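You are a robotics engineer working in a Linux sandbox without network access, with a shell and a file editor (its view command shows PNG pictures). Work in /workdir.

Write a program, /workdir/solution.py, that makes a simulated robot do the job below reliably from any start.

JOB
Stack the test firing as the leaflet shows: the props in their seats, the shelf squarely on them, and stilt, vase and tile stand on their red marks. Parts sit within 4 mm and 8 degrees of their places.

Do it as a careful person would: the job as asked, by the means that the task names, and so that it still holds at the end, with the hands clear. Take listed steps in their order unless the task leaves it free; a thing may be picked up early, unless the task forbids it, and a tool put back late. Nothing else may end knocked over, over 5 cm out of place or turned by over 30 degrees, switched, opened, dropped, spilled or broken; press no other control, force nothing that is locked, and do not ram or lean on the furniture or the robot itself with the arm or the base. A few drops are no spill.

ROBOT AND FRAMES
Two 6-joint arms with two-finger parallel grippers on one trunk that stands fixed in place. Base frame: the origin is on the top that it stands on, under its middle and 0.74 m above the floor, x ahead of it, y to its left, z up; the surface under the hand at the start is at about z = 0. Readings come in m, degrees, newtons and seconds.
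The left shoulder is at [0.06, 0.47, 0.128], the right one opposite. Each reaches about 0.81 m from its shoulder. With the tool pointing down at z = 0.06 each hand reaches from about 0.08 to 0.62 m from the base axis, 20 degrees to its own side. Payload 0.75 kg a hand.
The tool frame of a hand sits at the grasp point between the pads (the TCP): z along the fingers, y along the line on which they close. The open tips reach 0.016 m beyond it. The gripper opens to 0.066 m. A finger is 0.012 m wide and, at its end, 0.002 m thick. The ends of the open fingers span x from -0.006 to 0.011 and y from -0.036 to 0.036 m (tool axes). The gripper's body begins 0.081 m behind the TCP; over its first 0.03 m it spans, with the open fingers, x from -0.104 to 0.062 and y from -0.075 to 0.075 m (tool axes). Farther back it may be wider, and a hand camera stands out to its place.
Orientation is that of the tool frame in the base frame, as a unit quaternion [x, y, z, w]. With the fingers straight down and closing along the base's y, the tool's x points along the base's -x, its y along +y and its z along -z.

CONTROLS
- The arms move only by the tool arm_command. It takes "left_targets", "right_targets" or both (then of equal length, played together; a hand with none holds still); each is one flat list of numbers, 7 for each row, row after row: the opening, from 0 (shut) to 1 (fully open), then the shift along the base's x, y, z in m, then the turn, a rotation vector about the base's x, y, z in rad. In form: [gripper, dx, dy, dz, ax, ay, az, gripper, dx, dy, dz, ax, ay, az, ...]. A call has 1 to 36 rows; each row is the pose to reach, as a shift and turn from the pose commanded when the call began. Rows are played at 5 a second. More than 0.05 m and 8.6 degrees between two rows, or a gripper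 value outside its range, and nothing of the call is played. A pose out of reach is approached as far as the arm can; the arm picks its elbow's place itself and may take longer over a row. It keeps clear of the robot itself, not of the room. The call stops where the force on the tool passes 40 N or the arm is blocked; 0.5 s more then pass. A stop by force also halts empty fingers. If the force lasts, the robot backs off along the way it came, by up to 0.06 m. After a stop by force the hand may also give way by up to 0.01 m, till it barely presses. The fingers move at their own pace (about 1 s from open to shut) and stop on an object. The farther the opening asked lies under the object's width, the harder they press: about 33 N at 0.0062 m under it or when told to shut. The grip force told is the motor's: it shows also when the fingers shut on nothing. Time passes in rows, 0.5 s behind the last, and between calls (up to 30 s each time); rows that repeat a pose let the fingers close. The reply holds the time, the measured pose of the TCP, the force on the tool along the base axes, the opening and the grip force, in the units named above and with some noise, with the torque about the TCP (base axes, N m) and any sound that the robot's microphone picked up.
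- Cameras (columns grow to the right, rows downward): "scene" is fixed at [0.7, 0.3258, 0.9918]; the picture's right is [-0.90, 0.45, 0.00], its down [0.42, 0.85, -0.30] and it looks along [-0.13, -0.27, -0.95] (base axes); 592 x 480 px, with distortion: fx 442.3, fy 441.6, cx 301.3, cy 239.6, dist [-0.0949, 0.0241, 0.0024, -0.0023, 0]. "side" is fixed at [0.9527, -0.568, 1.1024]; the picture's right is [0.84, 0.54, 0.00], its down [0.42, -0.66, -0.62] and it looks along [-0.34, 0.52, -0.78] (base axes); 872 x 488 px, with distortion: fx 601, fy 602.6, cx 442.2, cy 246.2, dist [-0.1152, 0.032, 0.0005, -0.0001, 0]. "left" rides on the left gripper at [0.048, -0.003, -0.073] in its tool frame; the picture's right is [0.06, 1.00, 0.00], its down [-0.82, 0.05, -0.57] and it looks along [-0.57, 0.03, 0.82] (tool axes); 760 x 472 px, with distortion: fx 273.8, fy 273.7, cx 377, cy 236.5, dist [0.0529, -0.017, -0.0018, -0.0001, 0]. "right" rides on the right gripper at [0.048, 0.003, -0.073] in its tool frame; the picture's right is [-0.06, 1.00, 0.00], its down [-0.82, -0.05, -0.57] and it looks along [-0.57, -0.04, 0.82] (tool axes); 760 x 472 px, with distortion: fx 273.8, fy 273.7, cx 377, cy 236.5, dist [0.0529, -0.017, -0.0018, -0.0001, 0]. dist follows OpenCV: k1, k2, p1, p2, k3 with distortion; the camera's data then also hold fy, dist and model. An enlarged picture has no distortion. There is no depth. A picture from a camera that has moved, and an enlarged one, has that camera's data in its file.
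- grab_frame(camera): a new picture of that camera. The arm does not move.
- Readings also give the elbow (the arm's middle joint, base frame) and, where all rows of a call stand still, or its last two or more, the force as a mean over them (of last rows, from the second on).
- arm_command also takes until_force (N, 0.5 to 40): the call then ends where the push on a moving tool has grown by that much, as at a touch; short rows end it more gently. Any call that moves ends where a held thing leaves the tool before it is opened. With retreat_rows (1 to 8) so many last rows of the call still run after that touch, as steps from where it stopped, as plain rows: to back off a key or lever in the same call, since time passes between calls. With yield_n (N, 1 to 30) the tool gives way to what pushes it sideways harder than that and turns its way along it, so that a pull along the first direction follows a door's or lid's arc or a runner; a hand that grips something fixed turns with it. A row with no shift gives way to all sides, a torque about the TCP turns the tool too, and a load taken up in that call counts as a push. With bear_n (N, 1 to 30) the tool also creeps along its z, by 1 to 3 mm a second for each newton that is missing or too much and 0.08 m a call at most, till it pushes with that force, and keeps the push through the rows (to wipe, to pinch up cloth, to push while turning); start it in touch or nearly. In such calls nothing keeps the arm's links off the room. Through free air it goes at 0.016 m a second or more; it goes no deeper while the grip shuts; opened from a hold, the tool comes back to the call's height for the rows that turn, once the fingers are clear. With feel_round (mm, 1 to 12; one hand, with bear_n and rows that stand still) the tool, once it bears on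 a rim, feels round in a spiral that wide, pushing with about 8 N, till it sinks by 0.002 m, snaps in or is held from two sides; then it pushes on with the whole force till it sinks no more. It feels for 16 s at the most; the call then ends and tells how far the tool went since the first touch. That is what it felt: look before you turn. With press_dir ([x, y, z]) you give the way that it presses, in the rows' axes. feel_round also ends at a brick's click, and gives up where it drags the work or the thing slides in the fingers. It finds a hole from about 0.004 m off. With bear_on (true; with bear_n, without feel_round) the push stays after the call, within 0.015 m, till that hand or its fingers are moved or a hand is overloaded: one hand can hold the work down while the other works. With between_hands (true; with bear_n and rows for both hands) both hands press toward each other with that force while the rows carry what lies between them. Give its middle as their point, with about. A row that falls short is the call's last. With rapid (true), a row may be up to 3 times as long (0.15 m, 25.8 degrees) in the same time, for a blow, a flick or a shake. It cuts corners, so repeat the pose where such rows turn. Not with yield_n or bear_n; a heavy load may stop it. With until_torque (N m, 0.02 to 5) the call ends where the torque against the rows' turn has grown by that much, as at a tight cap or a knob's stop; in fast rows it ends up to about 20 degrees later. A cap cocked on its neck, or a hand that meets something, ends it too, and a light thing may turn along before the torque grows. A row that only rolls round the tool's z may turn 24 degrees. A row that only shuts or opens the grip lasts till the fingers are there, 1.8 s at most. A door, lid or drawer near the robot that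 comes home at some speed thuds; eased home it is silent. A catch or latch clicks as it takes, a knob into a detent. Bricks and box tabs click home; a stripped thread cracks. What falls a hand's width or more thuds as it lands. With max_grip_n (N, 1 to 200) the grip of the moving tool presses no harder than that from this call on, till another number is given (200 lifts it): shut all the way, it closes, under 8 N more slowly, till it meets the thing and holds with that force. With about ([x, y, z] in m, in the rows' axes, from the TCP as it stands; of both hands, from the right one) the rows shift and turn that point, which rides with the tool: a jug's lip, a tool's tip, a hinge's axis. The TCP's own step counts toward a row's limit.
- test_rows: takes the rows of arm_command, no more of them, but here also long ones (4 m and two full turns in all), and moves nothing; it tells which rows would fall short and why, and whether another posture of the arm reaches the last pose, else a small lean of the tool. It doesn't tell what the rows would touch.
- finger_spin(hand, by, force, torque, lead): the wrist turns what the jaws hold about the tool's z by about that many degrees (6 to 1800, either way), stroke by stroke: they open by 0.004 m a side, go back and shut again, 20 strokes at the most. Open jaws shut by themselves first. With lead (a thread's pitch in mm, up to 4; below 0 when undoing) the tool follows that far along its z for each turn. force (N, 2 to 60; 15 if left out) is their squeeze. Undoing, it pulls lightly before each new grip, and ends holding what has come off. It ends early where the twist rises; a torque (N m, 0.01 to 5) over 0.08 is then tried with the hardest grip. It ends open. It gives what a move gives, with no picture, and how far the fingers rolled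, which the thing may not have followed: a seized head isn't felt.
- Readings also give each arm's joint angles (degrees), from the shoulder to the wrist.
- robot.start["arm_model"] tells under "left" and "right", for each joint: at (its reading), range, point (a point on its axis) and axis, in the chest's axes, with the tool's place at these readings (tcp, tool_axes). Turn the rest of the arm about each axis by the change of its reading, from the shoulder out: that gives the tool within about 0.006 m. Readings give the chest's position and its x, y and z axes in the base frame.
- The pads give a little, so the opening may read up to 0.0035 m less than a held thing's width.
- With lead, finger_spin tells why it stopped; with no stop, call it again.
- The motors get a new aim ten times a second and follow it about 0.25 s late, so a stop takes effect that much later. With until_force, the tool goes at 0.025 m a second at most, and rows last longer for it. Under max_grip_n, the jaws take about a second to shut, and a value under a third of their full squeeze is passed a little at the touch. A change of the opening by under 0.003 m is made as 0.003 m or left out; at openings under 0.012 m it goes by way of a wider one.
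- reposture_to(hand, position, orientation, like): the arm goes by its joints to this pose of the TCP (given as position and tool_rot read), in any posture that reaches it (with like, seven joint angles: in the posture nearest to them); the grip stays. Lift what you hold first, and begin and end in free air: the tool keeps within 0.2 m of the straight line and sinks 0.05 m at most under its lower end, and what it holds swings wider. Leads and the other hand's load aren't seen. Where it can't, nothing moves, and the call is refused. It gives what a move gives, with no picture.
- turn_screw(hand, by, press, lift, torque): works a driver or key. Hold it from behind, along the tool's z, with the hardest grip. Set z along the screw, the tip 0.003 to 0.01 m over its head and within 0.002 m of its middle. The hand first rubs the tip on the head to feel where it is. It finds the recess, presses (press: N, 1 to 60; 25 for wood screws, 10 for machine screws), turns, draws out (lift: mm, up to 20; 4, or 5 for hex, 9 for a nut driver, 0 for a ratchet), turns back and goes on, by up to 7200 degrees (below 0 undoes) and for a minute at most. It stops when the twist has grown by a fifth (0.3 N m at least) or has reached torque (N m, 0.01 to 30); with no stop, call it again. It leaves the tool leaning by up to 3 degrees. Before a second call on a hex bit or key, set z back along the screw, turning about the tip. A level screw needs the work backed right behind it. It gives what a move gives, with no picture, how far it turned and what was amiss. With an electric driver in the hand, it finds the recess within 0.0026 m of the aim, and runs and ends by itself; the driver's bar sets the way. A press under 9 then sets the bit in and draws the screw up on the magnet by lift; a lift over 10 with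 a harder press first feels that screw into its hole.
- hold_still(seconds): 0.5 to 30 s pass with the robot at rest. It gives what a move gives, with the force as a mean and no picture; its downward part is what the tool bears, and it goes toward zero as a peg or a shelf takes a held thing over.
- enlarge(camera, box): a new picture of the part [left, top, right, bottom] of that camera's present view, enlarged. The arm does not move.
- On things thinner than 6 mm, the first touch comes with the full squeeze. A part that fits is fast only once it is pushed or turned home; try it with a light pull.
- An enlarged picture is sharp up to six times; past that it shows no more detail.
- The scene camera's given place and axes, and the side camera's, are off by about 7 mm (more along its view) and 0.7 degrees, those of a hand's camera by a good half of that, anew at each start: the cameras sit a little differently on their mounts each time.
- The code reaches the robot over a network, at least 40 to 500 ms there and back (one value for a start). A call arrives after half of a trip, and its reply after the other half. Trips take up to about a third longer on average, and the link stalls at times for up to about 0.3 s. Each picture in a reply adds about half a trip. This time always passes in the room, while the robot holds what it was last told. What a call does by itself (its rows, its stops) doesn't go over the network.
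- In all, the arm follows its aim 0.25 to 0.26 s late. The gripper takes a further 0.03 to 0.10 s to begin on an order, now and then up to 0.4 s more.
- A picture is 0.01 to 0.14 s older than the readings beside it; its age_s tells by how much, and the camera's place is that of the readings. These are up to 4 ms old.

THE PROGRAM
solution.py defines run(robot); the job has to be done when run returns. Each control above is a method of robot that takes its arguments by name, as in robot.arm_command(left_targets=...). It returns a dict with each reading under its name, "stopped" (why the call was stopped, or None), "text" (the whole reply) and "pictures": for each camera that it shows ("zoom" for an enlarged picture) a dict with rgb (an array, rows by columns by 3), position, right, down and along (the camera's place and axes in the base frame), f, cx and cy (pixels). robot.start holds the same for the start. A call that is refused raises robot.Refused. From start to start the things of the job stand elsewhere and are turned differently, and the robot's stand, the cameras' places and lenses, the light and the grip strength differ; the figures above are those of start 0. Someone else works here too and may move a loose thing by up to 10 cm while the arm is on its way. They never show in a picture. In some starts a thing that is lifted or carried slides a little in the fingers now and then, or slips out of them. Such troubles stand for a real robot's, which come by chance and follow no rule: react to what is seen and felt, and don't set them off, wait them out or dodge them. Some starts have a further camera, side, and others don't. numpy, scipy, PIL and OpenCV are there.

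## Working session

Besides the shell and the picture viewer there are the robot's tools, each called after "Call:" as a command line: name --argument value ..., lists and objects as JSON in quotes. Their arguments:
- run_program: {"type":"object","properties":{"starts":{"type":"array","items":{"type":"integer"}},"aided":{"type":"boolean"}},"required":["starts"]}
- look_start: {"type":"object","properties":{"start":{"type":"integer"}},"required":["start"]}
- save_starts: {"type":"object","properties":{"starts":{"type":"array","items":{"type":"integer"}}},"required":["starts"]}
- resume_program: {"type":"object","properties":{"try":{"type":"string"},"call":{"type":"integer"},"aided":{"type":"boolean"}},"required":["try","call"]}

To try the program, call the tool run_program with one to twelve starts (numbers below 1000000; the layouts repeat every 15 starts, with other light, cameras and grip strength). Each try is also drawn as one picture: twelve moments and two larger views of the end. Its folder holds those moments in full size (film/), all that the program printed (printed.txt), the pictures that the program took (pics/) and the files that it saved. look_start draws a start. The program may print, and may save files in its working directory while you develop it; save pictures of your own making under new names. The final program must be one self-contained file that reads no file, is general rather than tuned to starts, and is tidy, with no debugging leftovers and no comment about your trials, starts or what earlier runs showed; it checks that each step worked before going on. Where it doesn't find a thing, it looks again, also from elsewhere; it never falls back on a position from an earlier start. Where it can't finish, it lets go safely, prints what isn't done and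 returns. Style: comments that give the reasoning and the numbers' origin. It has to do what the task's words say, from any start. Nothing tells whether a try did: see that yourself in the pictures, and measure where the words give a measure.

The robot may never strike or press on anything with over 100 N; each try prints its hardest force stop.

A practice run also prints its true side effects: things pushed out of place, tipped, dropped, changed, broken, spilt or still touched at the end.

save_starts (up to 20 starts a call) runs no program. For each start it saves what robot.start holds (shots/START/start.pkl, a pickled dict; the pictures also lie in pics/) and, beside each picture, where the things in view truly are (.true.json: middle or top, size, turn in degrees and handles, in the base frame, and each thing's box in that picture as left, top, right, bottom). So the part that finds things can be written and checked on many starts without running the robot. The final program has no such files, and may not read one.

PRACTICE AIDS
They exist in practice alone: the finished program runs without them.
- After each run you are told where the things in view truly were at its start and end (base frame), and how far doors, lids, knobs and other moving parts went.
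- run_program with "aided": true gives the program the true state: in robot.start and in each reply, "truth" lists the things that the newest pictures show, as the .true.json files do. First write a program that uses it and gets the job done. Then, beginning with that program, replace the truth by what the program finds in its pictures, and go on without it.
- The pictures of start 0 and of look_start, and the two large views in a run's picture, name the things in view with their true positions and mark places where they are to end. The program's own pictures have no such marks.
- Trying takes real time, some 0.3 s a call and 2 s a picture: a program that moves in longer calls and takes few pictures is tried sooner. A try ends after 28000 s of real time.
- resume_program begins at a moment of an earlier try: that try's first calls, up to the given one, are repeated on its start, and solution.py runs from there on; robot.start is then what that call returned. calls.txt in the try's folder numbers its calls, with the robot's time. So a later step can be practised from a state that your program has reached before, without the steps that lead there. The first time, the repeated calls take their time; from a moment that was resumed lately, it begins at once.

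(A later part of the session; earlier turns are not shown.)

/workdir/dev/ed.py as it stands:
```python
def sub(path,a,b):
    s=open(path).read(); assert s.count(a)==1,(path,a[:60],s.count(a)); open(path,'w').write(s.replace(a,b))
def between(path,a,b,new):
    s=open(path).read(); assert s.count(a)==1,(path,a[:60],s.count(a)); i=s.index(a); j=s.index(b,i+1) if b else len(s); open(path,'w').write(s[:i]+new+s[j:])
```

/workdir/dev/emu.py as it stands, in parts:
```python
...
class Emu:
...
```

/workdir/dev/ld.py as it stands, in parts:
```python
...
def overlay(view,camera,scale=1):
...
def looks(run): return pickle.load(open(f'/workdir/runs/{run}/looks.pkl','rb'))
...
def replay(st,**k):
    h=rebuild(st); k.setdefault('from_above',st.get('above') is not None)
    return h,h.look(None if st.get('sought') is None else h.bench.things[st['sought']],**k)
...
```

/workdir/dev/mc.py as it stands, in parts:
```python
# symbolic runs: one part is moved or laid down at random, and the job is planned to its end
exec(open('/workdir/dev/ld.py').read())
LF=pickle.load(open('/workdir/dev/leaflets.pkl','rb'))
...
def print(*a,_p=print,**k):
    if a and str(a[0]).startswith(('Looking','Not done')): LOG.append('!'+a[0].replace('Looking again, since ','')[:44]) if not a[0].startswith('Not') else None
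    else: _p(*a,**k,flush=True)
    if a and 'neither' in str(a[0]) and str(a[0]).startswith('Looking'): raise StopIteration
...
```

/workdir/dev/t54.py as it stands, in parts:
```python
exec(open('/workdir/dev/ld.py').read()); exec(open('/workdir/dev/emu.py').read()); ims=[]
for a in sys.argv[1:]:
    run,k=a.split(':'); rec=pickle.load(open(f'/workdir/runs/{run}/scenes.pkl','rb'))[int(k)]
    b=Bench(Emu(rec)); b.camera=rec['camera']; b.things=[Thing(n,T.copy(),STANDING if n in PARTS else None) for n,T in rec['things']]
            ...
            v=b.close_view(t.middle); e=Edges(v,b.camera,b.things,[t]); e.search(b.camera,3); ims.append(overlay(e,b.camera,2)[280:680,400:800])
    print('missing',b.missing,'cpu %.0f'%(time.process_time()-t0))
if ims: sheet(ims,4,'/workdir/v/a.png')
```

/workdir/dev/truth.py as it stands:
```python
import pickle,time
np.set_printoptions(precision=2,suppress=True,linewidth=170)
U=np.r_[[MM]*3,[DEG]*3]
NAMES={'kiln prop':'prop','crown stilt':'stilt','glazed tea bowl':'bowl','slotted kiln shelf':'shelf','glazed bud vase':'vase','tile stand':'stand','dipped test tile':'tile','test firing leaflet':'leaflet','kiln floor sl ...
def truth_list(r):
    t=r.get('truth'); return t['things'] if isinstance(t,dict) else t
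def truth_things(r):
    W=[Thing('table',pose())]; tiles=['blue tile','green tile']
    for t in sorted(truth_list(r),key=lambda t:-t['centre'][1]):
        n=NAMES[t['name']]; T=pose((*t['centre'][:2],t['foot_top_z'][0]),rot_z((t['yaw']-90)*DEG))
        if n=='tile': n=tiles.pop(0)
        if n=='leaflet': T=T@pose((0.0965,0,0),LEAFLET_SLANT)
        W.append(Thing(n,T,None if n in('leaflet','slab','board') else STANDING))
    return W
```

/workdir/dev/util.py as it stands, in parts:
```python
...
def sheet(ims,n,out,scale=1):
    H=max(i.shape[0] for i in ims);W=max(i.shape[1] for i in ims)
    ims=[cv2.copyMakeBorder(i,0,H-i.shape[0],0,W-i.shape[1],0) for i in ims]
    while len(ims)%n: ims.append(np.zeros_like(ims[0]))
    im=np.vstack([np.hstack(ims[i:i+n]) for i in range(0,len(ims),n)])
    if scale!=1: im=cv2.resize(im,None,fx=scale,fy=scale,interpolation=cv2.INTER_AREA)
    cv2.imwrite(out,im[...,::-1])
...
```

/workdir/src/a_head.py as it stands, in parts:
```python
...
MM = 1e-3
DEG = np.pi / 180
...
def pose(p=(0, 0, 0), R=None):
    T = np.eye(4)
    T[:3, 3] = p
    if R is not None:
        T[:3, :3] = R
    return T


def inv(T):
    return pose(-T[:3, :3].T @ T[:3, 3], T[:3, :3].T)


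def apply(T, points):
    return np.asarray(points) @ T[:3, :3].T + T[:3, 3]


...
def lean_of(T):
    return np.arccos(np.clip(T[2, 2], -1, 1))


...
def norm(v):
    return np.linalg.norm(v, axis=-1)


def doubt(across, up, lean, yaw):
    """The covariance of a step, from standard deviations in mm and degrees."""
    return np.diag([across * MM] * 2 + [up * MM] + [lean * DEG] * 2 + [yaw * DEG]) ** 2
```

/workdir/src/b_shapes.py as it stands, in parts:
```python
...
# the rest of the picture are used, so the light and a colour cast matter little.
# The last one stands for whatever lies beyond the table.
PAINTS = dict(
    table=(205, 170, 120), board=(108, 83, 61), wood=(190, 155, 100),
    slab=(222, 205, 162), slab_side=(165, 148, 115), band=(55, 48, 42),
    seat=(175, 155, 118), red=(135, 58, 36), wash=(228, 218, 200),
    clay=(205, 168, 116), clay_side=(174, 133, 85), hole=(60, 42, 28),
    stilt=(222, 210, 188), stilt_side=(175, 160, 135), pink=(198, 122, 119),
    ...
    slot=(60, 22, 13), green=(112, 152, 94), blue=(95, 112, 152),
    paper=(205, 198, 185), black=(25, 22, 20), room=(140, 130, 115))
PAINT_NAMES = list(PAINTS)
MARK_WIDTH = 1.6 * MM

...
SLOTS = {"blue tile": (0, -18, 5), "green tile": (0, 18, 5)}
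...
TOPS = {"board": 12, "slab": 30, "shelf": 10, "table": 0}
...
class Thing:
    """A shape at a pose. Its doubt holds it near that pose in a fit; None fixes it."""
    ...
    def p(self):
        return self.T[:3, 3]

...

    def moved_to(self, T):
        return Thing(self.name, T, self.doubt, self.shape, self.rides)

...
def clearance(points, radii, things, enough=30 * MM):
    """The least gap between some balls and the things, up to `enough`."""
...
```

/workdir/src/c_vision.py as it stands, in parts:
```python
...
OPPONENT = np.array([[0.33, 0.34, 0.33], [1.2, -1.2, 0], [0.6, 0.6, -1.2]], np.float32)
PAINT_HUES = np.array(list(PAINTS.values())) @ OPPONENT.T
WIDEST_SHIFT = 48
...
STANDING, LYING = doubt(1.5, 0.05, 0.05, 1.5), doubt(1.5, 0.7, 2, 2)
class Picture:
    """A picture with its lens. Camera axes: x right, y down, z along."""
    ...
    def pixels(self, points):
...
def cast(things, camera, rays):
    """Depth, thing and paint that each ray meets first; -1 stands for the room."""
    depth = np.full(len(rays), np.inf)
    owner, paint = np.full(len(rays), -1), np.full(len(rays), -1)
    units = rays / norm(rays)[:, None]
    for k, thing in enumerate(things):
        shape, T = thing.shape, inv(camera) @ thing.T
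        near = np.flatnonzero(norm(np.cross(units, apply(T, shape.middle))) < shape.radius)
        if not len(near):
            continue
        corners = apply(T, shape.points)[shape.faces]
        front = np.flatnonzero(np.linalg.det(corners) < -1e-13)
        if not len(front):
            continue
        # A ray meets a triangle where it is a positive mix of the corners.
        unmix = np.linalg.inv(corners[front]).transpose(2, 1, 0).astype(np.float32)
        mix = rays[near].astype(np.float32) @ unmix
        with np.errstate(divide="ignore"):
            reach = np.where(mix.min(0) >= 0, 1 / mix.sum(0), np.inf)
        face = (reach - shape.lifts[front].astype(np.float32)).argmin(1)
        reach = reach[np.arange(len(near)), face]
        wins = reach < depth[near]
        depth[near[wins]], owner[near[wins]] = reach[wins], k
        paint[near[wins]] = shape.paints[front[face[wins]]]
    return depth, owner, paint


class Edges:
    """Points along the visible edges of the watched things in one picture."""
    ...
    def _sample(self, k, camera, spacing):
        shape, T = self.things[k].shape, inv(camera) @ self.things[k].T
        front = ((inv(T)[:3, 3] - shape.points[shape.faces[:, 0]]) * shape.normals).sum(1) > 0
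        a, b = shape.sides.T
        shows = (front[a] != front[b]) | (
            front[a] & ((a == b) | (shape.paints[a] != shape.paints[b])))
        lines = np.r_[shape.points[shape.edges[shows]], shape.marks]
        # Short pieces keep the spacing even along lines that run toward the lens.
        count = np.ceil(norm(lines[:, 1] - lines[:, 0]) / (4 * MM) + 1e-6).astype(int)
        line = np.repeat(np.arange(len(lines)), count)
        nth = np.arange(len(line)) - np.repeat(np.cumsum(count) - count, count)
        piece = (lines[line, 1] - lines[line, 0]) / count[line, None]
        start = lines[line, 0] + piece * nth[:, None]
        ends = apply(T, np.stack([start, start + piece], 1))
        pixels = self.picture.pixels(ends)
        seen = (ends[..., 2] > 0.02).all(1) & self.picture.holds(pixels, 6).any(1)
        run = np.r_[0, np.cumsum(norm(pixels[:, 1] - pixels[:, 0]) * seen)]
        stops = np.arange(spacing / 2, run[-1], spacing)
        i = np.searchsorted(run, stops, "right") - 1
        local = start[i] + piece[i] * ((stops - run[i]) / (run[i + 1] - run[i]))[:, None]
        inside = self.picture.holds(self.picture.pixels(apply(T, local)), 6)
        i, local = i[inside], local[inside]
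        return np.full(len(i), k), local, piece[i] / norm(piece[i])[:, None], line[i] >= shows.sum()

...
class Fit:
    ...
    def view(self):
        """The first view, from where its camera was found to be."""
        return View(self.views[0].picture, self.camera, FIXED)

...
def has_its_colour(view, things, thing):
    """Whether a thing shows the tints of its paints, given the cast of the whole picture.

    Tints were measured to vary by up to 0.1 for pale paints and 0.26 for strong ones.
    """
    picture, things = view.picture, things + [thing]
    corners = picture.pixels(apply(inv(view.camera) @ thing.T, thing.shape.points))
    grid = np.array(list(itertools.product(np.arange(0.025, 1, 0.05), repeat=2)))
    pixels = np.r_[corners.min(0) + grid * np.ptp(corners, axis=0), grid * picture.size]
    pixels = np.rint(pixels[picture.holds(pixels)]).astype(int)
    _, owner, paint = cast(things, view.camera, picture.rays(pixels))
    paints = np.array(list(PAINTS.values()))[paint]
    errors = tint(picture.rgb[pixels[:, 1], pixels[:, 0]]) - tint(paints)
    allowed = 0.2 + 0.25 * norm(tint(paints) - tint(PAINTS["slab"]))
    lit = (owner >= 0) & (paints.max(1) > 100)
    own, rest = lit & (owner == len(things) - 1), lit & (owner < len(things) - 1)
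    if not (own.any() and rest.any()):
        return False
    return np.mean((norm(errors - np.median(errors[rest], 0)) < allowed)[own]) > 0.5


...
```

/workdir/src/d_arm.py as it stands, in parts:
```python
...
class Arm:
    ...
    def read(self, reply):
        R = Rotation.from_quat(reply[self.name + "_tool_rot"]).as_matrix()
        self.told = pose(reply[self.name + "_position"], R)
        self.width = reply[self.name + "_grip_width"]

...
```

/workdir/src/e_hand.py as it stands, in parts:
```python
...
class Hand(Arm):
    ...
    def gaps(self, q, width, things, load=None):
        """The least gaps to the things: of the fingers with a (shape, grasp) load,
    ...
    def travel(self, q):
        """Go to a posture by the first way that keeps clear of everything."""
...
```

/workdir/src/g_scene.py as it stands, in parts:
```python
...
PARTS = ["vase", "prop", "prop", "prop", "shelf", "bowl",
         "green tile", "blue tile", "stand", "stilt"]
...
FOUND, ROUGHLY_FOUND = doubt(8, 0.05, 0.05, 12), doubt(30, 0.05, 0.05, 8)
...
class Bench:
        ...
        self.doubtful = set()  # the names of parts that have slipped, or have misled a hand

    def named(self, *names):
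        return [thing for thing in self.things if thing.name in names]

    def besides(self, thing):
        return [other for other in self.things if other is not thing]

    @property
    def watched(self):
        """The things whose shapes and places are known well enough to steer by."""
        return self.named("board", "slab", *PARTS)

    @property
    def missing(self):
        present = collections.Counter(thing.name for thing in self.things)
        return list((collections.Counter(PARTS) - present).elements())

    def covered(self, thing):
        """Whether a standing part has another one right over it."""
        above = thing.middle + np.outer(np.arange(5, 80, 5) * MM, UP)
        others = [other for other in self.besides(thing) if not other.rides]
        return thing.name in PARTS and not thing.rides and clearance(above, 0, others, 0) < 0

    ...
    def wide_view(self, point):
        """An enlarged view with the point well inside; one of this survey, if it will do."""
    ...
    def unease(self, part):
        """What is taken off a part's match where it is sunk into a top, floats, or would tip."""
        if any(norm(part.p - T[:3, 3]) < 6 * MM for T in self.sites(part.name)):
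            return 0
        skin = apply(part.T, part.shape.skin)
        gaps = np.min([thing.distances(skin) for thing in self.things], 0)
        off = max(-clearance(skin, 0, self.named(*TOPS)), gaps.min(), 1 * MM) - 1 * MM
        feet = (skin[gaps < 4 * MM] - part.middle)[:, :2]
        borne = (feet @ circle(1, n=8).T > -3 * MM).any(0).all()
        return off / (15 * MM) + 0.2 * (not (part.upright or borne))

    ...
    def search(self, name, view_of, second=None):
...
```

```bash
cd /workdir; for s in 2 5; do echo == $s; grep -E "DROPPED|INSPECT|TROUBLE|CARRY|RESULT" runs/041_start$s/trace.txt | grep -v "dev drop" | sed -E 's/ call [0-9]+ t [0-9]+//; s/\[0.37, -0.06, 0.042\] y-?[0-9.]+ t0//' | cut -c1-130 | sed -n "$([ $s = 2 ] && echo '14,60p' || echo '1,34p')"; done
```

```text
== 2
RESULT blue tile True 0 [0, 0]
DROPPED green tile row 9 z 0.113  [0.403, -0.044, 0.016] y38.0 t90
INSPECT green tile 90 e [ 3.6  2.5 10.3] 65.7 tl 90;
CARRY green tile right cost 10.4 tilt 0 w 50
TROUBLE the green tile is not where it was
CARRY green tile right cost 7.6 tilt 0 w 50
TROUBLE the green tile lies otherwise than it seemed
INSPECT green tile 90 e [ 3.6  2.5 10.3] 65.7 tl 90;
CARRY green tile right cost 12.3 tilt 0 w 50
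TROUBLE the green tile lies otherwise than it seemed
INSPECT green tile 
CARRY green tile right cost 11.2 tilt -60 w 50
TROUBLE the green tile is not where it was
INSPECT green tile 90 e [ 2.9  2.4 10. ] 65.0 tl 90;
CARRY green tile right cost 13.4 tilt 180 w 50
TROUBLE the green tile lies otherwise than it seemed
INSPECT green tile 90 e [-2.8 -2.1  9.7] -77.0 tl 90;
CARRY green tile right cost 3.8 tilt 15 w 50
TROUBLE the green tile is not between the fingers
CARRY green tile right cost 4.6 tilt 45 w 50
TROUBLE the green tile is not between the fingers
RESULT green tile False 6 [0, 90]
DROPPED vase row 11 z 0.098 [0.346, -0.194, 0.034] y140.0 t100
INSPECT vase 101 e [ 1.6  1.3 -1. ] -0.0 tl 100;
CARRY vase right cost 4.9 tilt 75 w 53
TROUBLE the blue tile is not where it was
CARRY vase right cost 5.4 tilt 75 w 53
TROUBLE the right camera does not show what was expected
CARRY vase right cost 0.2 tilt -90 w 53
CARRY vase right cost 0.1 tilt 60 w 53
RESULT vase True 4 [0]
== 5
DROPPED blue tile row 9 z 0.118 [0.391, -0.058, 0.025] y-104.0 t90 [0.37, -0.12, 0.042] y90.0 t0
INSPECT blue tile 89 e [ 0.2  0.1 -0.5] 14.9 tl 90;
CARRY blue tile right cost 4.3 tilt 15 w 50
CARRY blue tile right cost 0.1 tilt 75 w 7
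CARRY blue tile right cost 0.2 tilt 20 w 7
RESULT blue tile True 3 [0, 0]
DROPPED green tile row 8 z 0.108  [0.43, -0.073, 0.016] y173.0 t90
INSPECT green tile 86 e [ 11.5 -11.6   2.1] -87.6 tl 90;
CARRY green tile right cost 0.7 tilt 60 w 26
TROUBLE the green tile lies otherwise than it seemed
CARRY green tile right cost 0.4 tilt 60 w 26
TROUBLE the green tile is not between the fingers
CARRY green tile right cost 0.5 tilt -60 w 26
TROUBLE the green tile is not between the fingers
CARRY green tile right cost 0.5 tilt -60 w 26
TROUBLE the green tile is not between the fingers
CARRY green tile right cost 0.6 tilt 45 w 26
TROUBLE the green tile lies otherwise than it seemed
INSPECT green tile 87 e [ 11.3 -12.5   2.4] -89.6 tl 90;
CARRY green tile right cost 1.1 tilt 60 w 26
TROUBLE the green tile is not between the fingers
CARRY green tile right cost 2.8 tilt 60 w 26
TROUBLE the green tile is not between the fingers
RESULT green tile False 6 [0, 90]
TROUBLE something held the left arm back
TROUBLE something held the left arm back
RESULT blue tile True 1 [0, 90]
DROPPED vase row 11 z 0.118 [0.417, -0.205, 0.034] y-30.0 t100
INSPECT vase 100 e [-0.1  0.6 -0.1] 0.0 tl 100;
CARRY vase right cost 0.2 tilt 60 w 53
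RESULT vase True 1 [0]
```

```bash
cd /workdir; export OMP_NUM_THREADS=1; grep -n -B6 -A2 "held the left arm back" runs/041_start5/trace.txt | cut -c1-190 | head -24; grep -n -A7 "DROPPED green tile row 9 z 0.113" runs/041_start2/trace.txt | grep -E "SURVEY|look#" | cut -c1-90;  grep -n -A7 "DROPPED green tile row 8" runs/041_start5/trace.txt | grep -E "SURVEY|look#"| cut -c1-90
```

```text
240-TROUBLE the green tile is not between the fingers
241-  fingers 38 -> 38.1 moved [ 1.8  -2.    0.7   0.08 -0.01 -0.33] F [ 0.3 -0.9  0.2]
242-  slide [-17.4   3.7  29.5] miss [-1.1 -0.4 -2.7 -0.4  0.3 -0. ] Fz -3.4
243-RESULT green tile False 6 [0, 90]
244-SKIP stand
245-  fingers 25 -> 25.0 moved [-2.9   1.1  -0.4   0.11  0.12  0.  ] F [0.6 0.4 0.4]
246:TROUBLE something held the left arm back
247:TROUBLE something held the left arm back
248-  travel left [-17.74 -18.34 107.16   0.    91.18 -17.74] miss [ 0.4   1.3  -2.9  -0.11  0.46 -0.46] w 25.0 F [-4.  -2.6 -3.4]
249-  travel right [-17.74 -18.34 107.16   0.    91.18 -17.74] miss [-0.9   0.2   2.8   0.   -0.34  0.23] w 38.1 F [ 4.  -2.2  3. ]
171-SURVEY#7 cpu 115 z31 missing [] new ['green tile'] 
173-  look#44 t726 r sh 0.91 corr [-0.63  0.41  0.29  0.01 -0.02  0.06] cpu 0.6 | green ti
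141-SURVEY#5 cpu 12 z9 missing [] new ['green tile'] 
143-  look#40 t494 r sh 0.94 corr [-0.47  0.76  1.07  0.11 -0.08  0.1 ] cpu 0.5 | green ti
```

```bash
cd /workdir; export OMP_NUM_THREADS=1; cat > dev/t60.py <<'E'
# RUN:survey:look - the two-view search, with every fit that it makes
exec(open('/workdir/dev/ld.py').read()); exec(open('/workdir/dev/emu.py').read()); ims=[]
for a in sys.argv[1:]:
    run,k,l=a.split(':'); rec=pickle.load(open(f'/workdir/runs/{run}/scenes.pkl','rb'))[int(k)]
    b=Bench(Emu(rec)); b.camera=rec['camera']; b.things=[Thing(n,T.copy(),STANDING if n in PARTS else None) for n,T in rec['things']]
    b.whole=Picture(b.robot.pic); name=b.missing[0]; b.doubtful={name}; M=pose((0.435,0.09,0.012))@inv(b.named('slab')[0].T); t0=time.process_time()
    h,fit=replay(looks(run)[int(l)]); second=fit.view._replace(cov=doubt(0.7,0.7,0.05,0.05))
    tr=[(x['centre'],x['tilt'],x['yaw']) for x in rec['truth'] or [] if NAMES[x['name']]==name.split()[-1]]
    def show(t): return f"{t.points} {t.share:.2f} {apply(M,t.middle)*1000} lean {lean_of(t.T)/DEG:.0f} z {t.T[:3,2]} x {t.T[:3,0]}"
    if os.environ.get('V'):
        _b=b.best_of
        def bo(name,poses,*x,**k):
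            poses=list(poses); r=sorted([(i,_b(name,[T],*x,**k)) for i,T in enumerate(poses)],key=lambda p:-p[1].share)
            for i,t in r[:3]:
                if t.share: print('    ',len(poses),i,show(t))
            return _b(name,poses,*x,**k)
        b.best_of=bo
    b.search(name,b.wide_view,second)
    for t in b.named(name)[-1:]:
        c=min(tr,key=lambda x:norm(x[0]-apply(M,t.middle)))
        print(a,name,'err %.1f'%(norm(c[0]-apply(M,t.middle))/MM),'lean %.0f'%(lean_of(t.T)/DEG),c,'cpu %.0f'%(time.process_time()-t0),flush=True)
        for v in (b.wide_view(t.middle),second):
            e=Edges(v,v.camera,b.things,[t]); e.search(v.camera,3); u,w=(v.picture.pixels(apply(inv(v.camera),t.middle))*3).astype(int)
            ims.append(overlay(e,v.camera,3)[max(w-150,0):w+150,max(u-150,0):u+150])
    if not b.named(name): print(a,name,'NOT FOUND',tr)
if ims: sheet(ims,4,os.environ.get('OUT','/workdir/v/a.png'))
E
(V=1 OUT=/tmp/a.png python dev/t60.py 041_start2:7:44 > /tmp/a.txt 2>&1 & V=1 OUT=/tmp/b.png python dev/t60.py 041_start5:5:40 > /tmp/b.txt 2>&1; wait); cat /tmp/a.txt /tmp/b.txt; python -c "
import cv2,numpy as np
cv2.imwrite('/workdir/v/a.png',np.hstack([cv2.imread(f'/tmp/{k}.png')[:,:600] for k in 'ab']))"
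```

```text
     8 6 47 0.80 [406.56 -41.61  26.19] lean 90 z [-0.61  0.79 -0.  ] x [-0.72 -0.56 -0.4 ]
     8 1 48 0.57 [403.31 -44.41  15.6 ] lean 90 z [-0.61  0.79  0.01] x [ 0.27  0.22 -0.94]
     8 0 48 0.56 [403.3  -44.4   15.59] lean 89 z [-0.61  0.79  0.01] x [ 0.27  0.22 -0.94]
     25 7 47 0.80 [406.55 -41.62  26.16] lean 90 z [-0.61  0.79 -0.  ] x [-0.72 -0.56 -0.4 ]
     25 5 48 0.59 [403.4  -44.37  15.89] lean 90 z [-0.62  0.79 -0.01] x [ 0.28  0.21 -0.94]
     25 0 48 0.56 [403.3  -44.42  15.66] lean 88 z [-0.62  0.79  0.03] x [ 0.24  0.23 -0.94]
041_start2:7:44 green tile err 11.0 lean 90 ([0.403, -0.044, 0.016], 90, 38.0) cpu 110
     8 7 23 0.80 [441.44 -85.11  18.6 ] lean 88 z [-0.99  0.13  0.04] x [-0.04 -0.02 -1.  ]
     8 2 23 0.76 [441.39 -85.31  18.45] lean 87 z [-0.99  0.14  0.05] x [-0.05 -0.01 -1.  ]
     8 3 23 0.76 [441.37 -85.37  18.36] lean 87 z [-0.99  0.15  0.05] x [-0.06 -0.01 -1.  ]
     28 17 23 0.77 [441.12 -85.57  17.72] lean 82 z [-0.97  0.18  0.14] x [-0.15 -0.03 -0.99]
     28 9 23 0.76 [441.37 -85.33  18.38] lean 87 z [-0.99  0.14  0.05] x [-0.05 -0.01 -1.  ]
     28 16 23 0.76 [441.35 -85.42  18.25] lean 87 z [-0.99  0.15  0.06] x [-0.06 -0.01 -1.  ]
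041_start5:5:40 green tile err 16.9 lean 88 ([0.43, -0.073, 0.016], 90, 173.0) cpu 104
```

View /workdir/v/a.png

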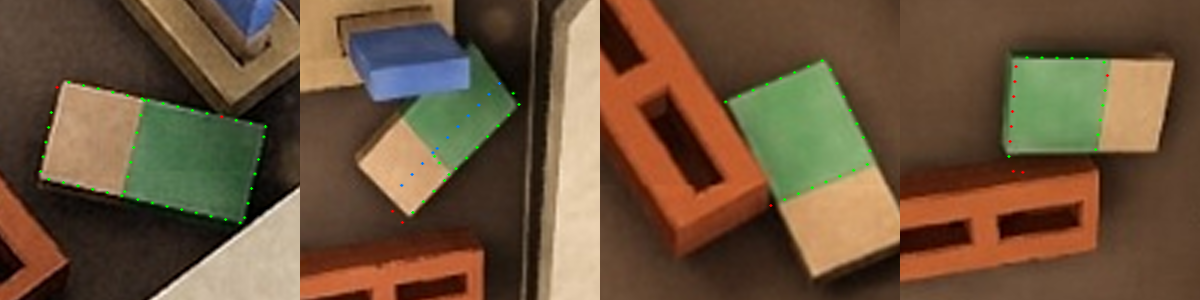

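```bash
cd /workdir; export OMP_NUM_THREADS=1; python3 - <<'E'
import sys; sys.path.insert(0,'dev')
from ed import *
sub('src/b_shapes.py','''# The last one stands for whatever lies beyond the table.
''','')
sub('src/b_shapes.py',''', black=(25, 22, 20), room=(140, 130, 115))
PAINT_NAMES = list(PAINTS)
''',''', black=(25, 22, 20))
PAINT_NAMES = list(PAINTS)
# The paints, the same in deep shade, and last of all the room beyond the table.
COLOURS = np.r_[[*PAINTS.values()], 0.45 * np.array([*PAINTS.values()]), [(140, 130, 115)]]
''')
sub('src/b_shapes.py','''    def moved_to(self, T):''','''    @property
    def paints(self):
        """The paint of each face. A tile that lies has its sides in deep shade."""
        normals = self.shape.normals
        shaded = self.name in SLOTS and self.fallen and normals @ self.T[2, :3] < 0.5 * norm(normals)
        return self.shape.paints + len(PAINTS) * shaded

    def moved_to(self, T):''')
sub('src/c_vision.py','PAINT_HUES = np.array(list(PAINTS.values())) @ OPPONENT.T','PAINT_HUES = COLOURS @ OPPONENT.T')
sub('src/c_vision.py','paint[near[wins]] = shape.paints[','paint[near[wins]] = thing.paints[')
sub('src/c_vision.py','''        a, b = shape.sides.T
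        shows = (front[a] != front[b]) | (
            front[a] & ((a == b) | (shape.paints[a] != shape.paints[b])))
''','''        (a, b), paints = shape.sides.T, self.things[k].paints
        shows = (front[a] != front[b]) | (front[a] & ((a == b) | (paints[a] != paints[b])))
''')
sub('src/c_vision.py','paints = np.array(list(PAINTS.values()))[paint]','paints = COLOURS[paint]')
sub('src/g_scene.py','''        off = max(-clearance(skin, 0, self.named(*TOPS)), gaps.min(), 1 * MM) - 1 * MM
''','''        off = max(abs(gaps.min()) - 1 * MM, 0)
''')
sub('src/g_scene.py','where it is sunk into a top, floats, or would tip','where it is sunk into a thing, floats or would tip')
E
python - <<'E' > /tmp/cases.txt
import re,glob
for d in sorted(glob.glob('/workdir/runs/041*')):
    T=open(d+'/trace.txt').read()
    for m in re.finditer(r'DROPPED (\w+ tile|stand|vase) ([^\n]*)\n(?:(?!DROPPED|SURVEY).*\n)*?SURVEY#(\d+).*\n  travel.*\n  look#(\d+)',T):
        if re.search(r' t[1-9]',m[2]): print(f"{d.split('/')[-1]}:{m[3]}:{m[4]}")
E
wc -l /tmp/cases.txt; (V=1 OUT=/tmp/a.png python dev/t60.py 041_start2:7:44 > /tmp/a.txt 2>&1 & V=1 OUT=/tmp/b.png python dev/t60.py 041_start5:5:40 > /tmp/b.txt 2>&1; wait); cat /tmp/a.txt /tmp/b.txt
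```

```text
17 /tmp/cases.txt
     8 0 69 0.91 [404.11 -43.71  14.58] lean 90 z [-0.61  0.79  0.  ] x [ 0.03  0.02 -1.  ]
     8 1 69 0.91 [404.11 -43.71  14.57] lean 90 z [-0.61  0.79  0.  ] x [ 0.03  0.03 -1.  ]
     8 4 69 0.91 [404.11 -43.71  14.57] lean 90 z [-0.61  0.79  0.  ] x [ 0.02  0.03 -1.  ]
041_start2:7:44 green tile err 1.8 lean 90 ([0.403, -0.044, 0.016], 90, 38.0) cpu 17
     8 1 55 0.81 [430.02 -73.13  15.37] lean 90 z [-0.13 -0.99  0.  ] x [-0. -0. -1.]
     8 0 55 0.80 [430.02 -73.14  15.37] lean 90 z [-0.13 -0.99  0.  ] x [-0. -0. -1.]
     22 3 56 0.82 [430.31 -72.7   16.48] lean 91 z [-0.13 -0.99 -0.02] x [ 0.    0.02 -1.  ]
     22 2 55 0.82 [430.02 -73.15  15.33] lean 90 z [-0.13 -0.99  0.  ] x [-0. -0. -1.]
     22 4 55 0.82 [430.03 -73.14  15.37] lean 89 z [-0.13 -0.99  0.01] x [-0.   -0.01 -1.  ]
041_start5:5:40 green tile err 0.7 lean 91 ([0.43, -0.073, 0.016], 90, 173.0) cpu 66
```

```bash
cd /workdir; ls; ls src dev bak; wc -l src/*.py; awk 'length>100 {print FILENAME": "FNR}' src/*.py; cat /tmp/cases.txt; cat dev/mk.sh
```

```text
bak
dev
pics
runs
shots
solution.py
src
start0
v
bak:
src_0040
src_0110
src_0150
src_0210
src_0230
src_0300
src_035
src_038
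src_039

dev:
aid.py
base.py
c.sh
calib.py
calibf.py
cams.pkl
dims.json
drop.py
dropcycle.py
dropjob.py
droponly.py
e1.py
e10.py
e11.py
e12.py
e13.py
e2.py
e3.py
e4.py
e5.py
e6.py
e7.py
e8.py
e9.py
ed.py
emu.py
fin.py
handdata.pkl
ld.py
leaflets.pkl
mc.py
mc.sh
mk.sh
mounts.pkl
pics.py
pt.py
show.py
show2.py
src_old
sum.py
t1.py
t10.py
t11.py
t12.py
t13.py
t14.py
t15.py
t16.py
t17.py
t18.py
t19.py
t2.py
t20.py
t21.py
t22.py
t23.py
t24.py
t25.py
t26.py
t27.py
t28.py
t29.py
t3.py
t30.py
t31.py
t32.py
t33.py
t34.py
t35.py
t4.py
t40.py
t41.py
t42.py
t43.py
t44.py
t45.py
t46.py
t5.py
t50.py
t51.py
t52.py
t53.py
t54.py
t55.py
t56.py
t57.py
t58.py
t59.py
t6.py
t60.py
t7.py
t8.py
t9.py
tr.sh
trace.py
truth.py
util.py
vis.py

src:
a_head.py
b_shapes.py
c_vision.py
d_arm.py
e_hand.py
f_plan.py
g_scene.py
h_job.py
   104 src/a_head.py
   301 src/b_shapes.py
   362 src/c_vision.py
   173 src/d_arm.py
   309 src/e_hand.py
   165 src/f_plan.py
   303 src/g_scene.py
   437 src/h_job.py
  2154 total
src/b_shapes.py: 272
041_start11:2:14
041_start11:4:27
041_start12:5:31
041_start12:11:77
041_start2:2:14
041_start2:7:44
041_start2:14:74
041_start3:3:22
041_start3:7:47
041_start3:12:91
041_start5:1:9
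041_start5:5:40
041_start5:13:65
041_start9:2:14
041_start9:5:37
041_start9:8:57
041_start9:12:89
#!/bin/bash
# mk.sh extra files...: solution.py = src + extras
cd /workdir; cat src/*.py "$@" > solution.py; python -c "import ast;ast.parse(open('/workdir/solution.py').read())"
```

```bash
cd /workdir; cat src/a_head.py src/b_shapes.py
```

```text
"""Stack the test firing as its leaflet shows.

The leaflet's order is: stilt on the slab's red ring, bowl on the stilt, three
props in their seats, shelf on the props, vase on the shelf's red ring, stand on
its red oblong, and the two tiles in the stand.

The arms are soft and their readings are off by degrees, while seats and slots
leave about a millimetre. So every move is steered by the hand's own camera,
which sees fingers, part and target in one picture.
"""
import collections
import contextlib
import functools
import itertools
import operator

import cv2
import numpy as np
from scipy.linalg import block_diag
from scipy.spatial.transform import Rotation

MM = 1e-3
DEG = np.pi / 180
UP = np.array([0.0, 0.0, 1.0])


class Trouble(Exception):
    """A step did not go as planned, and the robot has to look again."""


# ---------------------------------------------------------------------------
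# Poses are 4 x 4 matrices, in metres. A step is a shift and a rotation vector.
# ---------------------------------------------------------------------------
def pose(p=(0, 0, 0), R=None):
    T = np.eye(4)
    T[:3, 3] = p
    if R is not None:
        T[:3, :3] = R
    return T


def inv(T):
    return pose(-T[:3, :3].T @ T[:3, 3], T[:3, :3].T)


def apply(T, points):
    return np.asarray(points) @ T[:3, :3].T + T[:3, 3]


def turn(rotvec):
    return Rotation.from_rotvec(rotvec).as_matrix()


def rot_y(a):
    c, s = np.cos(a), np.sin(a)
    return np.array([[c, 0, s], [0, 1, 0], [-s, 0, c]])


def rot_z(a):
    c, s = np.cos(a), np.sin(a)
    return np.array([[c, -s, 0], [s, c, 0], [0, 0, 1]])


def nudged(T, step):
    """T shifted by step[:3] and turned about its own origin by step[3:]."""
    return pose(T[:3, 3] + step[:3], turn(step[3:]) @ T[:3, :3])


def step_between(A, B):
    """The step that nudges A onto B."""
    spin = Rotation.from_matrix(B[:3, :3] @ A[:3, :3].T).as_rotvec()
    return np.r_[B[:3, 3] - A[:3, 3], spin]


def shifted(T, shift):
    return pose(T[:3, 3] + shift, T[:3, :3])


def spun(T, angle):
    """T turned about the vertical through its origin."""
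    return pose(T[:3, 3], rot_z(angle) @ T[:3, :3])


def yaw_of(T):
    return np.arctan2(T[1, 0] - T[0, 1], T[0, 0] + T[1, 1])


def lean_of(T):
    return np.arccos(np.clip(T[2, 2], -1, 1))


def wrap(a, period=2 * np.pi):
    return (a + period / 2) % period - period / 2


def norm(v):
    return np.linalg.norm(v, axis=-1)


def doubt(across, up, lean, yaw):
    """The covariance of a step, from standard deviations in mm and degrees."""
    return np.diag([across * MM] * 2 + [up * MM] + [lean * DEG] * 2 + [yaw * DEG]) ** 2


# ---------------------------------------------------------------------------
# Shapes. Sizes are in mm, measured in enlarged pictures of the parts. Each
# shape has its origin in the middle of its foot.
# ---------------------------------------------------------------------------
# Typical RGB of each surface. Only its change across an edge and its tint against
# the rest of the picture are used, so the light and a colour cast matter little.
PAINTS = dict(
    table=(205, 170, 120), board=(108, 83, 61), wood=(190, 155, 100),
    slab=(222, 205, 162), slab_side=(165, 148, 115), band=(55, 48, 42),
    seat=(175, 155, 118), red=(135, 58, 36), wash=(228, 218, 200),
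    clay=(205, 168, 116), clay_side=(174, 133, 85), hole=(60, 42, 28),
    stilt=(222, 210, 188), stilt_side=(175, 160, 135), pink=(198, 122, 119),
    pink_inside=(108, 49, 52), yellow=(210, 170, 62), brick=(165, 83, 44),
    slot=(60, 22, 13), green=(112, 152, 94), blue=(95, 112, 152),
    paper=(205, 198, 185), black=(25, 22, 20))
PAINT_NAMES = list(PAINTS)
# The paints, the same in deep shade, and last of all the room beyond the table.
COLOURS = np.r_[[*PAINTS.values()], 0.45 * np.array([*PAINTS.values()]), [(140, 130, 115)]]
MARK_WIDTH = 1.6 * MM


def circle(r, x=0, y=0, n=32):
    a = np.arange(n) * 2 * np.pi / n
    return np.c_[x + r * np.cos(a), y + r * np.sin(a)]


def oblong(half_x, half_y, x=0, y=0, cut=0):
    """An anticlockwise outline, with its corners cut off if asked."""
    if cut:
        half = [(half_x, half_y - cut), (half_x - cut, half_y),
                (cut - half_x, half_y), (-half_x, half_y - cut)]
    else:
        half = [(half_x, half_y), (-half_x, half_y)]
    return np.r_[np.array(half), -np.array(half)] + (x, y)


def at_height(outline, z):
    return np.c_[outline, np.full(len(outline), z)]


class Shape:
    """Painted triangles and red lines to see it by, and solids to keep clear of.

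    `period` is the turn about the vertical after which it looks the same; a
    round shape has 0.
    """

    def __init__(self, period=360):
        self.period = period * DEG
        self.points, self.faces, self.paints, self.lifts = [], [], [], []
        self.marks, self.solids = np.zeros((0, 2, 3)), np.zeros((0, 7))

    def _add(self, points, faces, paints, lift=0.0):
        self.faces += list(np.add(faces, len(self.points)))
        self.points += list(points * MM)
        self.paints += [PAINT_NAMES.index(paint) for paint in paints]
        self.lifts += [lift] * len(faces)
        return self

    def loft(self, rings, paints):
        """A body through (outline, z) rings. Paints run from the foot to the top,
        and a body that closes on itself has no top."""
        n = len(rings[0][0])
        fan = np.array([(0, i, i + 1) for i in range(1, n - 1)])
        band = np.array([face for i in range(n) for j in [(i + 1) % n]
                         for face in ((i, j, j + n), (i, j + n, i + n))])
        parts = [(band + k * n, paints[k]) for k in range(len(rings) - 1)]
        if len(paints) == len(rings):
            parts += [(fan[:, ::-1], paints[0]), (fan + (len(rings) - 1) * n, paints[-1])]
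        return self._add(np.vstack([at_height(*ring) for ring in rings]),
                         np.vstack([faces for faces, _ in parts]),
                         [paint for faces, paint in parts for _ in faces])

    def lathe(self, profile, paints, x=0, y=0, n=32):
        return self.loft([(circle(r, x, y, n), z) for r, z in profile], paints)

    def block(self, half_x, half_y, low, high, side, top, x=0, y=0):
        outline = oblong(half_x, half_y, x, y)
        self.solid(low, high, half_x, half_y, x=x, y=y)
        return self.loft([(outline, low), (outline, high)], [side, top])

    def opening(self, outline, z, paint):
        """A recess, drawn as a dark patch that shows through the top face."""
        fan = [(0, i, i + 1) for i in range(1, len(outline) - 1)]
        return self._add(at_height(outline, z), fan, [paint] * len(fan), lift=4.5 * MM)

    def mark(self, outline, z):
        line = at_height(outline, z) * MM
        self.marks = np.r_[self.marks, np.stack([line, np.roll(line, -1, 0)], 1)]
        return self

    def solid(self, low, high, half_x=0, half_y=0, r=0, x=0, y=0):
        """An upright box grown sideways by r; without the box, a cylinder."""
        row = np.array([[x, y, (low + high) / 2, half_x, half_y, (high - low) / 2, r]])
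        self.solids = np.r_[self.solids, row * MM]
        return self

    def done(self):
        self.points, self.faces = np.array(self.points), np.array(self.faces)
        self.paints, self.lifts = np.array(self.paints), np.array(self.lifts)
        a, b, c = self.points[self.faces].transpose(1, 0, 2)
        self.normals = np.cross(b - a, c - a)
        sides = {}
        for k, face in enumerate(self.faces.tolist()):
            for i, j in zip(face, face[1:] + face[:1]):
                sides.setdefault((min(i, j), max(i, j)), []).append(k)
        self.edges = np.array(list(sides))
        self.sides = np.array([(s[0], s[-1]) for s in sides.values()])
        self.low, self.high = self.points.min(0), self.points.max(0)
        self.middle = (self.low + self.high) / 2
        self.radius = norm(self.points - self.middle).max()
        return self

    def skin(self):
        """Points some 7 mm apart all over the surface, the corners among them."""
        points = [self.points]
        for corners in self.points[self.faces]:
            n = int(norm(corners - np.roll(corners, 1, 0)).max() / (5 * MM)) + 1
            i, j = np.triu_indices(n + 1)
            points.append(np.c_[i, j - i, n - j] / n @ corners)
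        points = np.vstack(points)
        return points[np.unique(np.round(points / (7 * MM)), axis=0, return_index=True)[1]]


def board_shape():
    shape = Shape().block(138.8, 338.9, 0, 12, "table", "board")
    shape.block(12.8, 49.5, 12, 25.7, "wood", "wood", x=-85, y=-180)  # the tiles' rack
    for y in (180, 290):  # the shelf's rests
        shape.block(47.5, 6, 12, 42, "wood", "wood", x=-62.5, y=y)
    return shape.done()


def slab_shape():
    outline = oblong(80.2, 100.1, cut=15)
    shape = Shape().loft([(outline, z) for z in (0, 5, 17.7, 30)],
                         ["slab_side", "band", "slab_side", "slab"])
    for x, y, _ in SEATS:
        shape.opening(circle(13.5, x, y), 30, "seat")
    return shape.mark(circle(24, *STILT_MARK[:2], n=48), 30).solid(0, 30, 62, 82, 18).done()


def shelf_shape():
    outline = oblong(62, 82)
    shape = Shape().loft([(outline, 0), (outline, 10)], ["clay", "wash"]).solid(0, 10, 13, 12)
    for side in (-1, 1):
        shape.opening(oblong(12.9, 12.9, 0, 25 * side, cut=1.5), 10, "hole")
        shape.solid(0, 10, 24.5, 82, x=37.5 * side).solid(0, 10, 13, 22, y=60 * side)
    shape.mark(circle(21, *VASE_MARK[:2], n=48), 10)
    return shape.mark(oblong(15, 40, *STAND_MARK[:2]), 10).done()


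def stilt_shape():
    shape = Shape(120).lathe([(21, 0), (21, 9.3), (12, 9.3), (12, 0), (21, 0)],
                             ["stilt_side", "stilt", "stilt_side", "stilt_side"])
    for x, y in -circle(16, n=3):
        shape.lathe([(3.3, 9.3), (1.4, 14)], ["stilt_side", "stilt"], x, y, n=12)
    return shape.solid(0, 9.3, r=21.3).solid(9.3, 14, r=18).done()


def stand_shape():
    shape = Shape(180).block(12.9, 37, 0, 18, "brick", "brick")
    for x, y, _ in SLOTS.values():
        shape.opening(oblong(3.95, 13.4, x, y), 17.3, "slot")
    return shape.done()


def tile_shape(glaze):
    outline = oblong(3.5, 13)
    shape = Shape(180).loft([(outline, z) for z in (0, 20.7, 50)], ["clay_side", glaze, glaze])
    return shape.solid(0, 50, 3.5, 13).done()


def finger_shape(side):
    """In tool axes, from the inner edge of the tip. The wedge has a bulge at its root."""
    sections = [(-81, -24, 19, 8, 27), (-58, -24, 26, 7.3, 27), (-44, -23, 25.5, 6, 27),
                (-39, -21.7, 18.8, 5.4, 26.5), (16, -1.8, 8.2, -0.1, 1.55)]
    rings = [(oblong((x1 - x0) / 2, (y1 - y0) / 2, (x1 + x0) / 2, side * (y1 + y0) / 2), z)
             for z, x0, x1, y0, y1 in sections]
    return Shape().loft(rings, ["black"] * 5).done()


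# Where each part's foot belongs on the thing that bears it, as the leaflet shows.
STILT_MARK, BOWL_REST = (18, 0, 30), (0, 0, 14)
SEATS = [(-47, 0, 26), (42, -62, 26), (42, 62, 26)]
SHELF_REST = (0, 0, 90)
VASE_MARK, STAND_MARK = (-37, 0, 10), (40, 0, 10)
SLOTS = {"blue tile": (0, -18, 5), "green tile": (0, 18, 5)}
# The height of each top that a part may stand on, and the places on the board.
TOPS = {"board": 12, "slab": 30, "shelf": 10, "table": 0}
SLAB_PLACE = np.array([-20, 0, 12])
RACK_SLOTS, SHELF_STORE = [(-85, -210, 17), (-85, -150, 17)], (-55, 235, 42)
# A tile that falls back askew has one corner on its slot's floor, and leans on the rim.
JAMS = [pose((0, 0, 3.5 * MM), turn((lean * DEG, 0, 0))) for lean in (-16, 16)]
# Shifts from its store that leave the shelf well borne by both rests.
SHELF_PLAY = list(itertools.product((0, -20, -40, 20), (0, -16, 16), [0]))

SHAPES = {
    "table": Shape().block(365, 700, -20, 0, "table", "table", x=265).done(),
    "board": board_shape(),
    "slab": slab_shape(),
    "shelf": shelf_shape(),
    "stilt": stilt_shape(),
    "stand": stand_shape(),
    "blue tile": tile_shape("blue"),
    "green tile": tile_shape("green"),
    "prop": Shape(0).lathe([(11.4, 0), (12.5, 1.1), (12.5, 62.9), (11.4, 64)],
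                           ["clay_side"] * 2 + ["clay"] * 2)
                    .opening(circle(5, n=20), 64, "hole").solid(0, 64, r=12.8).done(),
    "bowl": Shape(0).lathe([(22.9, 0), (26, 4.2), (28.1, 13.7), (28.3, 25), (28.5, 36),
                            (25, 36), (25, 13), (18, 4)], ["pink"] * 5 + ["pink_inside"] * 3)
                    .solid(0, 36, r=28.5).done(),
    "vase": Shape(0).lathe([(17.6, 0), (23.9, 8.3), (26.3, 21.6), (23.4, 37.6), (12.2, 54.6),
                            (11, 62.9), (14, 70)], ["yellow"] * 7)
                    .opening(circle(9, n=20), 70, "hole")
                    .solid(0, 38, r=26.3).solid(38, 48, r=22).solid(48, 70, r=15).done(),
    # The leaflet's sheet, in axes along its slant, from the middle of its foot edge.
    "leaflet": Shape().block(151.5, 210, -2, 0, "paper", "paper", x=-151.5).done(),
}
FINGERS = {side: finger_shape(side) for side in (-1, 1)}
LEAFLET_SLANT = rot_y(61 * DEG)
# The ways in which a part may lie once it has fallen over: its lean, and its turn about its
# own axis. From the first way a hand can stand it up. The vase lies on its shoulder.
FALLEN = {"prop": [(90, 0)], "vase": [(100, 0)], "bowl": [(90, 0), (180, 0)],
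          "stand": [(90, 90), (90, 0), (180, 0)], **dict.fromkeys(SLOTS, [(90, 0), (90, 90)])}


def lying(name):
    """The poses of a part that lies with its middle over the origin."""
    shape = SHAPES[name]
    return [pose((*-(R @ shape.middle)[:2], -(shape.points @ R[2]).min()), R)
            for lean, spin in FALLEN.get(name, []) for R in [rot_y(lean * DEG) @ rot_z(spin * DEG)]]


class Thing:
    """A shape at a pose. Its doubt holds it near that pose in a fit; None fixes it."""

    def __init__(self, name, T, doubt=None, shape=None, rides=False):
        self.name, self.T, self.doubt, self.rides = name, T, doubt, rides
        self.shape = shape or SHAPES[name]
        # Of the last look: its edge points in view, and the share of them that matched.
        self.points, self.share = 0, 0.0

    @property
    def in_sight(self):
        return self.points >= 20 and self.share >= 0.45

    @property
    def gone(self):
        return self.points >= 30 and self.share < 0.25

    @property
    def upright(self):
        return lean_of(self.T) < 3 * DEG

    @property
    def fallen(self):
        return lean_of(self.T) > 45 * DEG

    @property
    def p(self):
        return self.T[:3, 3]

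    @property
    def middle(self):
        return apply(self.T, self.shape.middle)

    @property
    def paints(self):
        """The paint of each face. A tile that lies has its sides in deep shade."""
        normals = self.shape.normals
        shaded = self.name in SLOTS and self.fallen and normals @ self.T[2, :3] < 0.5 * norm(normals)
        return self.shape.paints + len(PAINTS) * shaded

    def moved_to(self, T):
        return Thing(self.name, T, self.doubt, self.shape, self.rides)

    def distances(self, points):
        """How far each point lies outside the solids (below 0 inside)."""
        solids = self.shape.solids[:, None]
        beyond = np.abs(apply(inv(self.T), points) - solids[..., :3]) - solids[..., 3:6]
        x, y, z = beyond.transpose(2, 0, 1)
        aside = box_distance(x, y) - solids[..., 6]
        return box_distance(aside, z).min(0)


def box_distance(a, b):
    """The distance from a corner, given how far a point lies beyond its two sides."""
    return np.hypot(np.maximum(a, 0), np.maximum(b, 0)) + np.minimum(np.maximum(a, b), 0)


def clearance(points, radii, things, enough=30 * MM):
    """The least gap between some balls and the things, up to `enough`."""
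    radii = np.broadcast_to(radii, len(points))
    for thing in things:
        near = norm(points - thing.middle) - radii < thing.shape.radius + max(enough, 0)
        if near.any():
            enough = min(enough, (thing.distances(points[near]) - radii[near]).min())
    return enough
```

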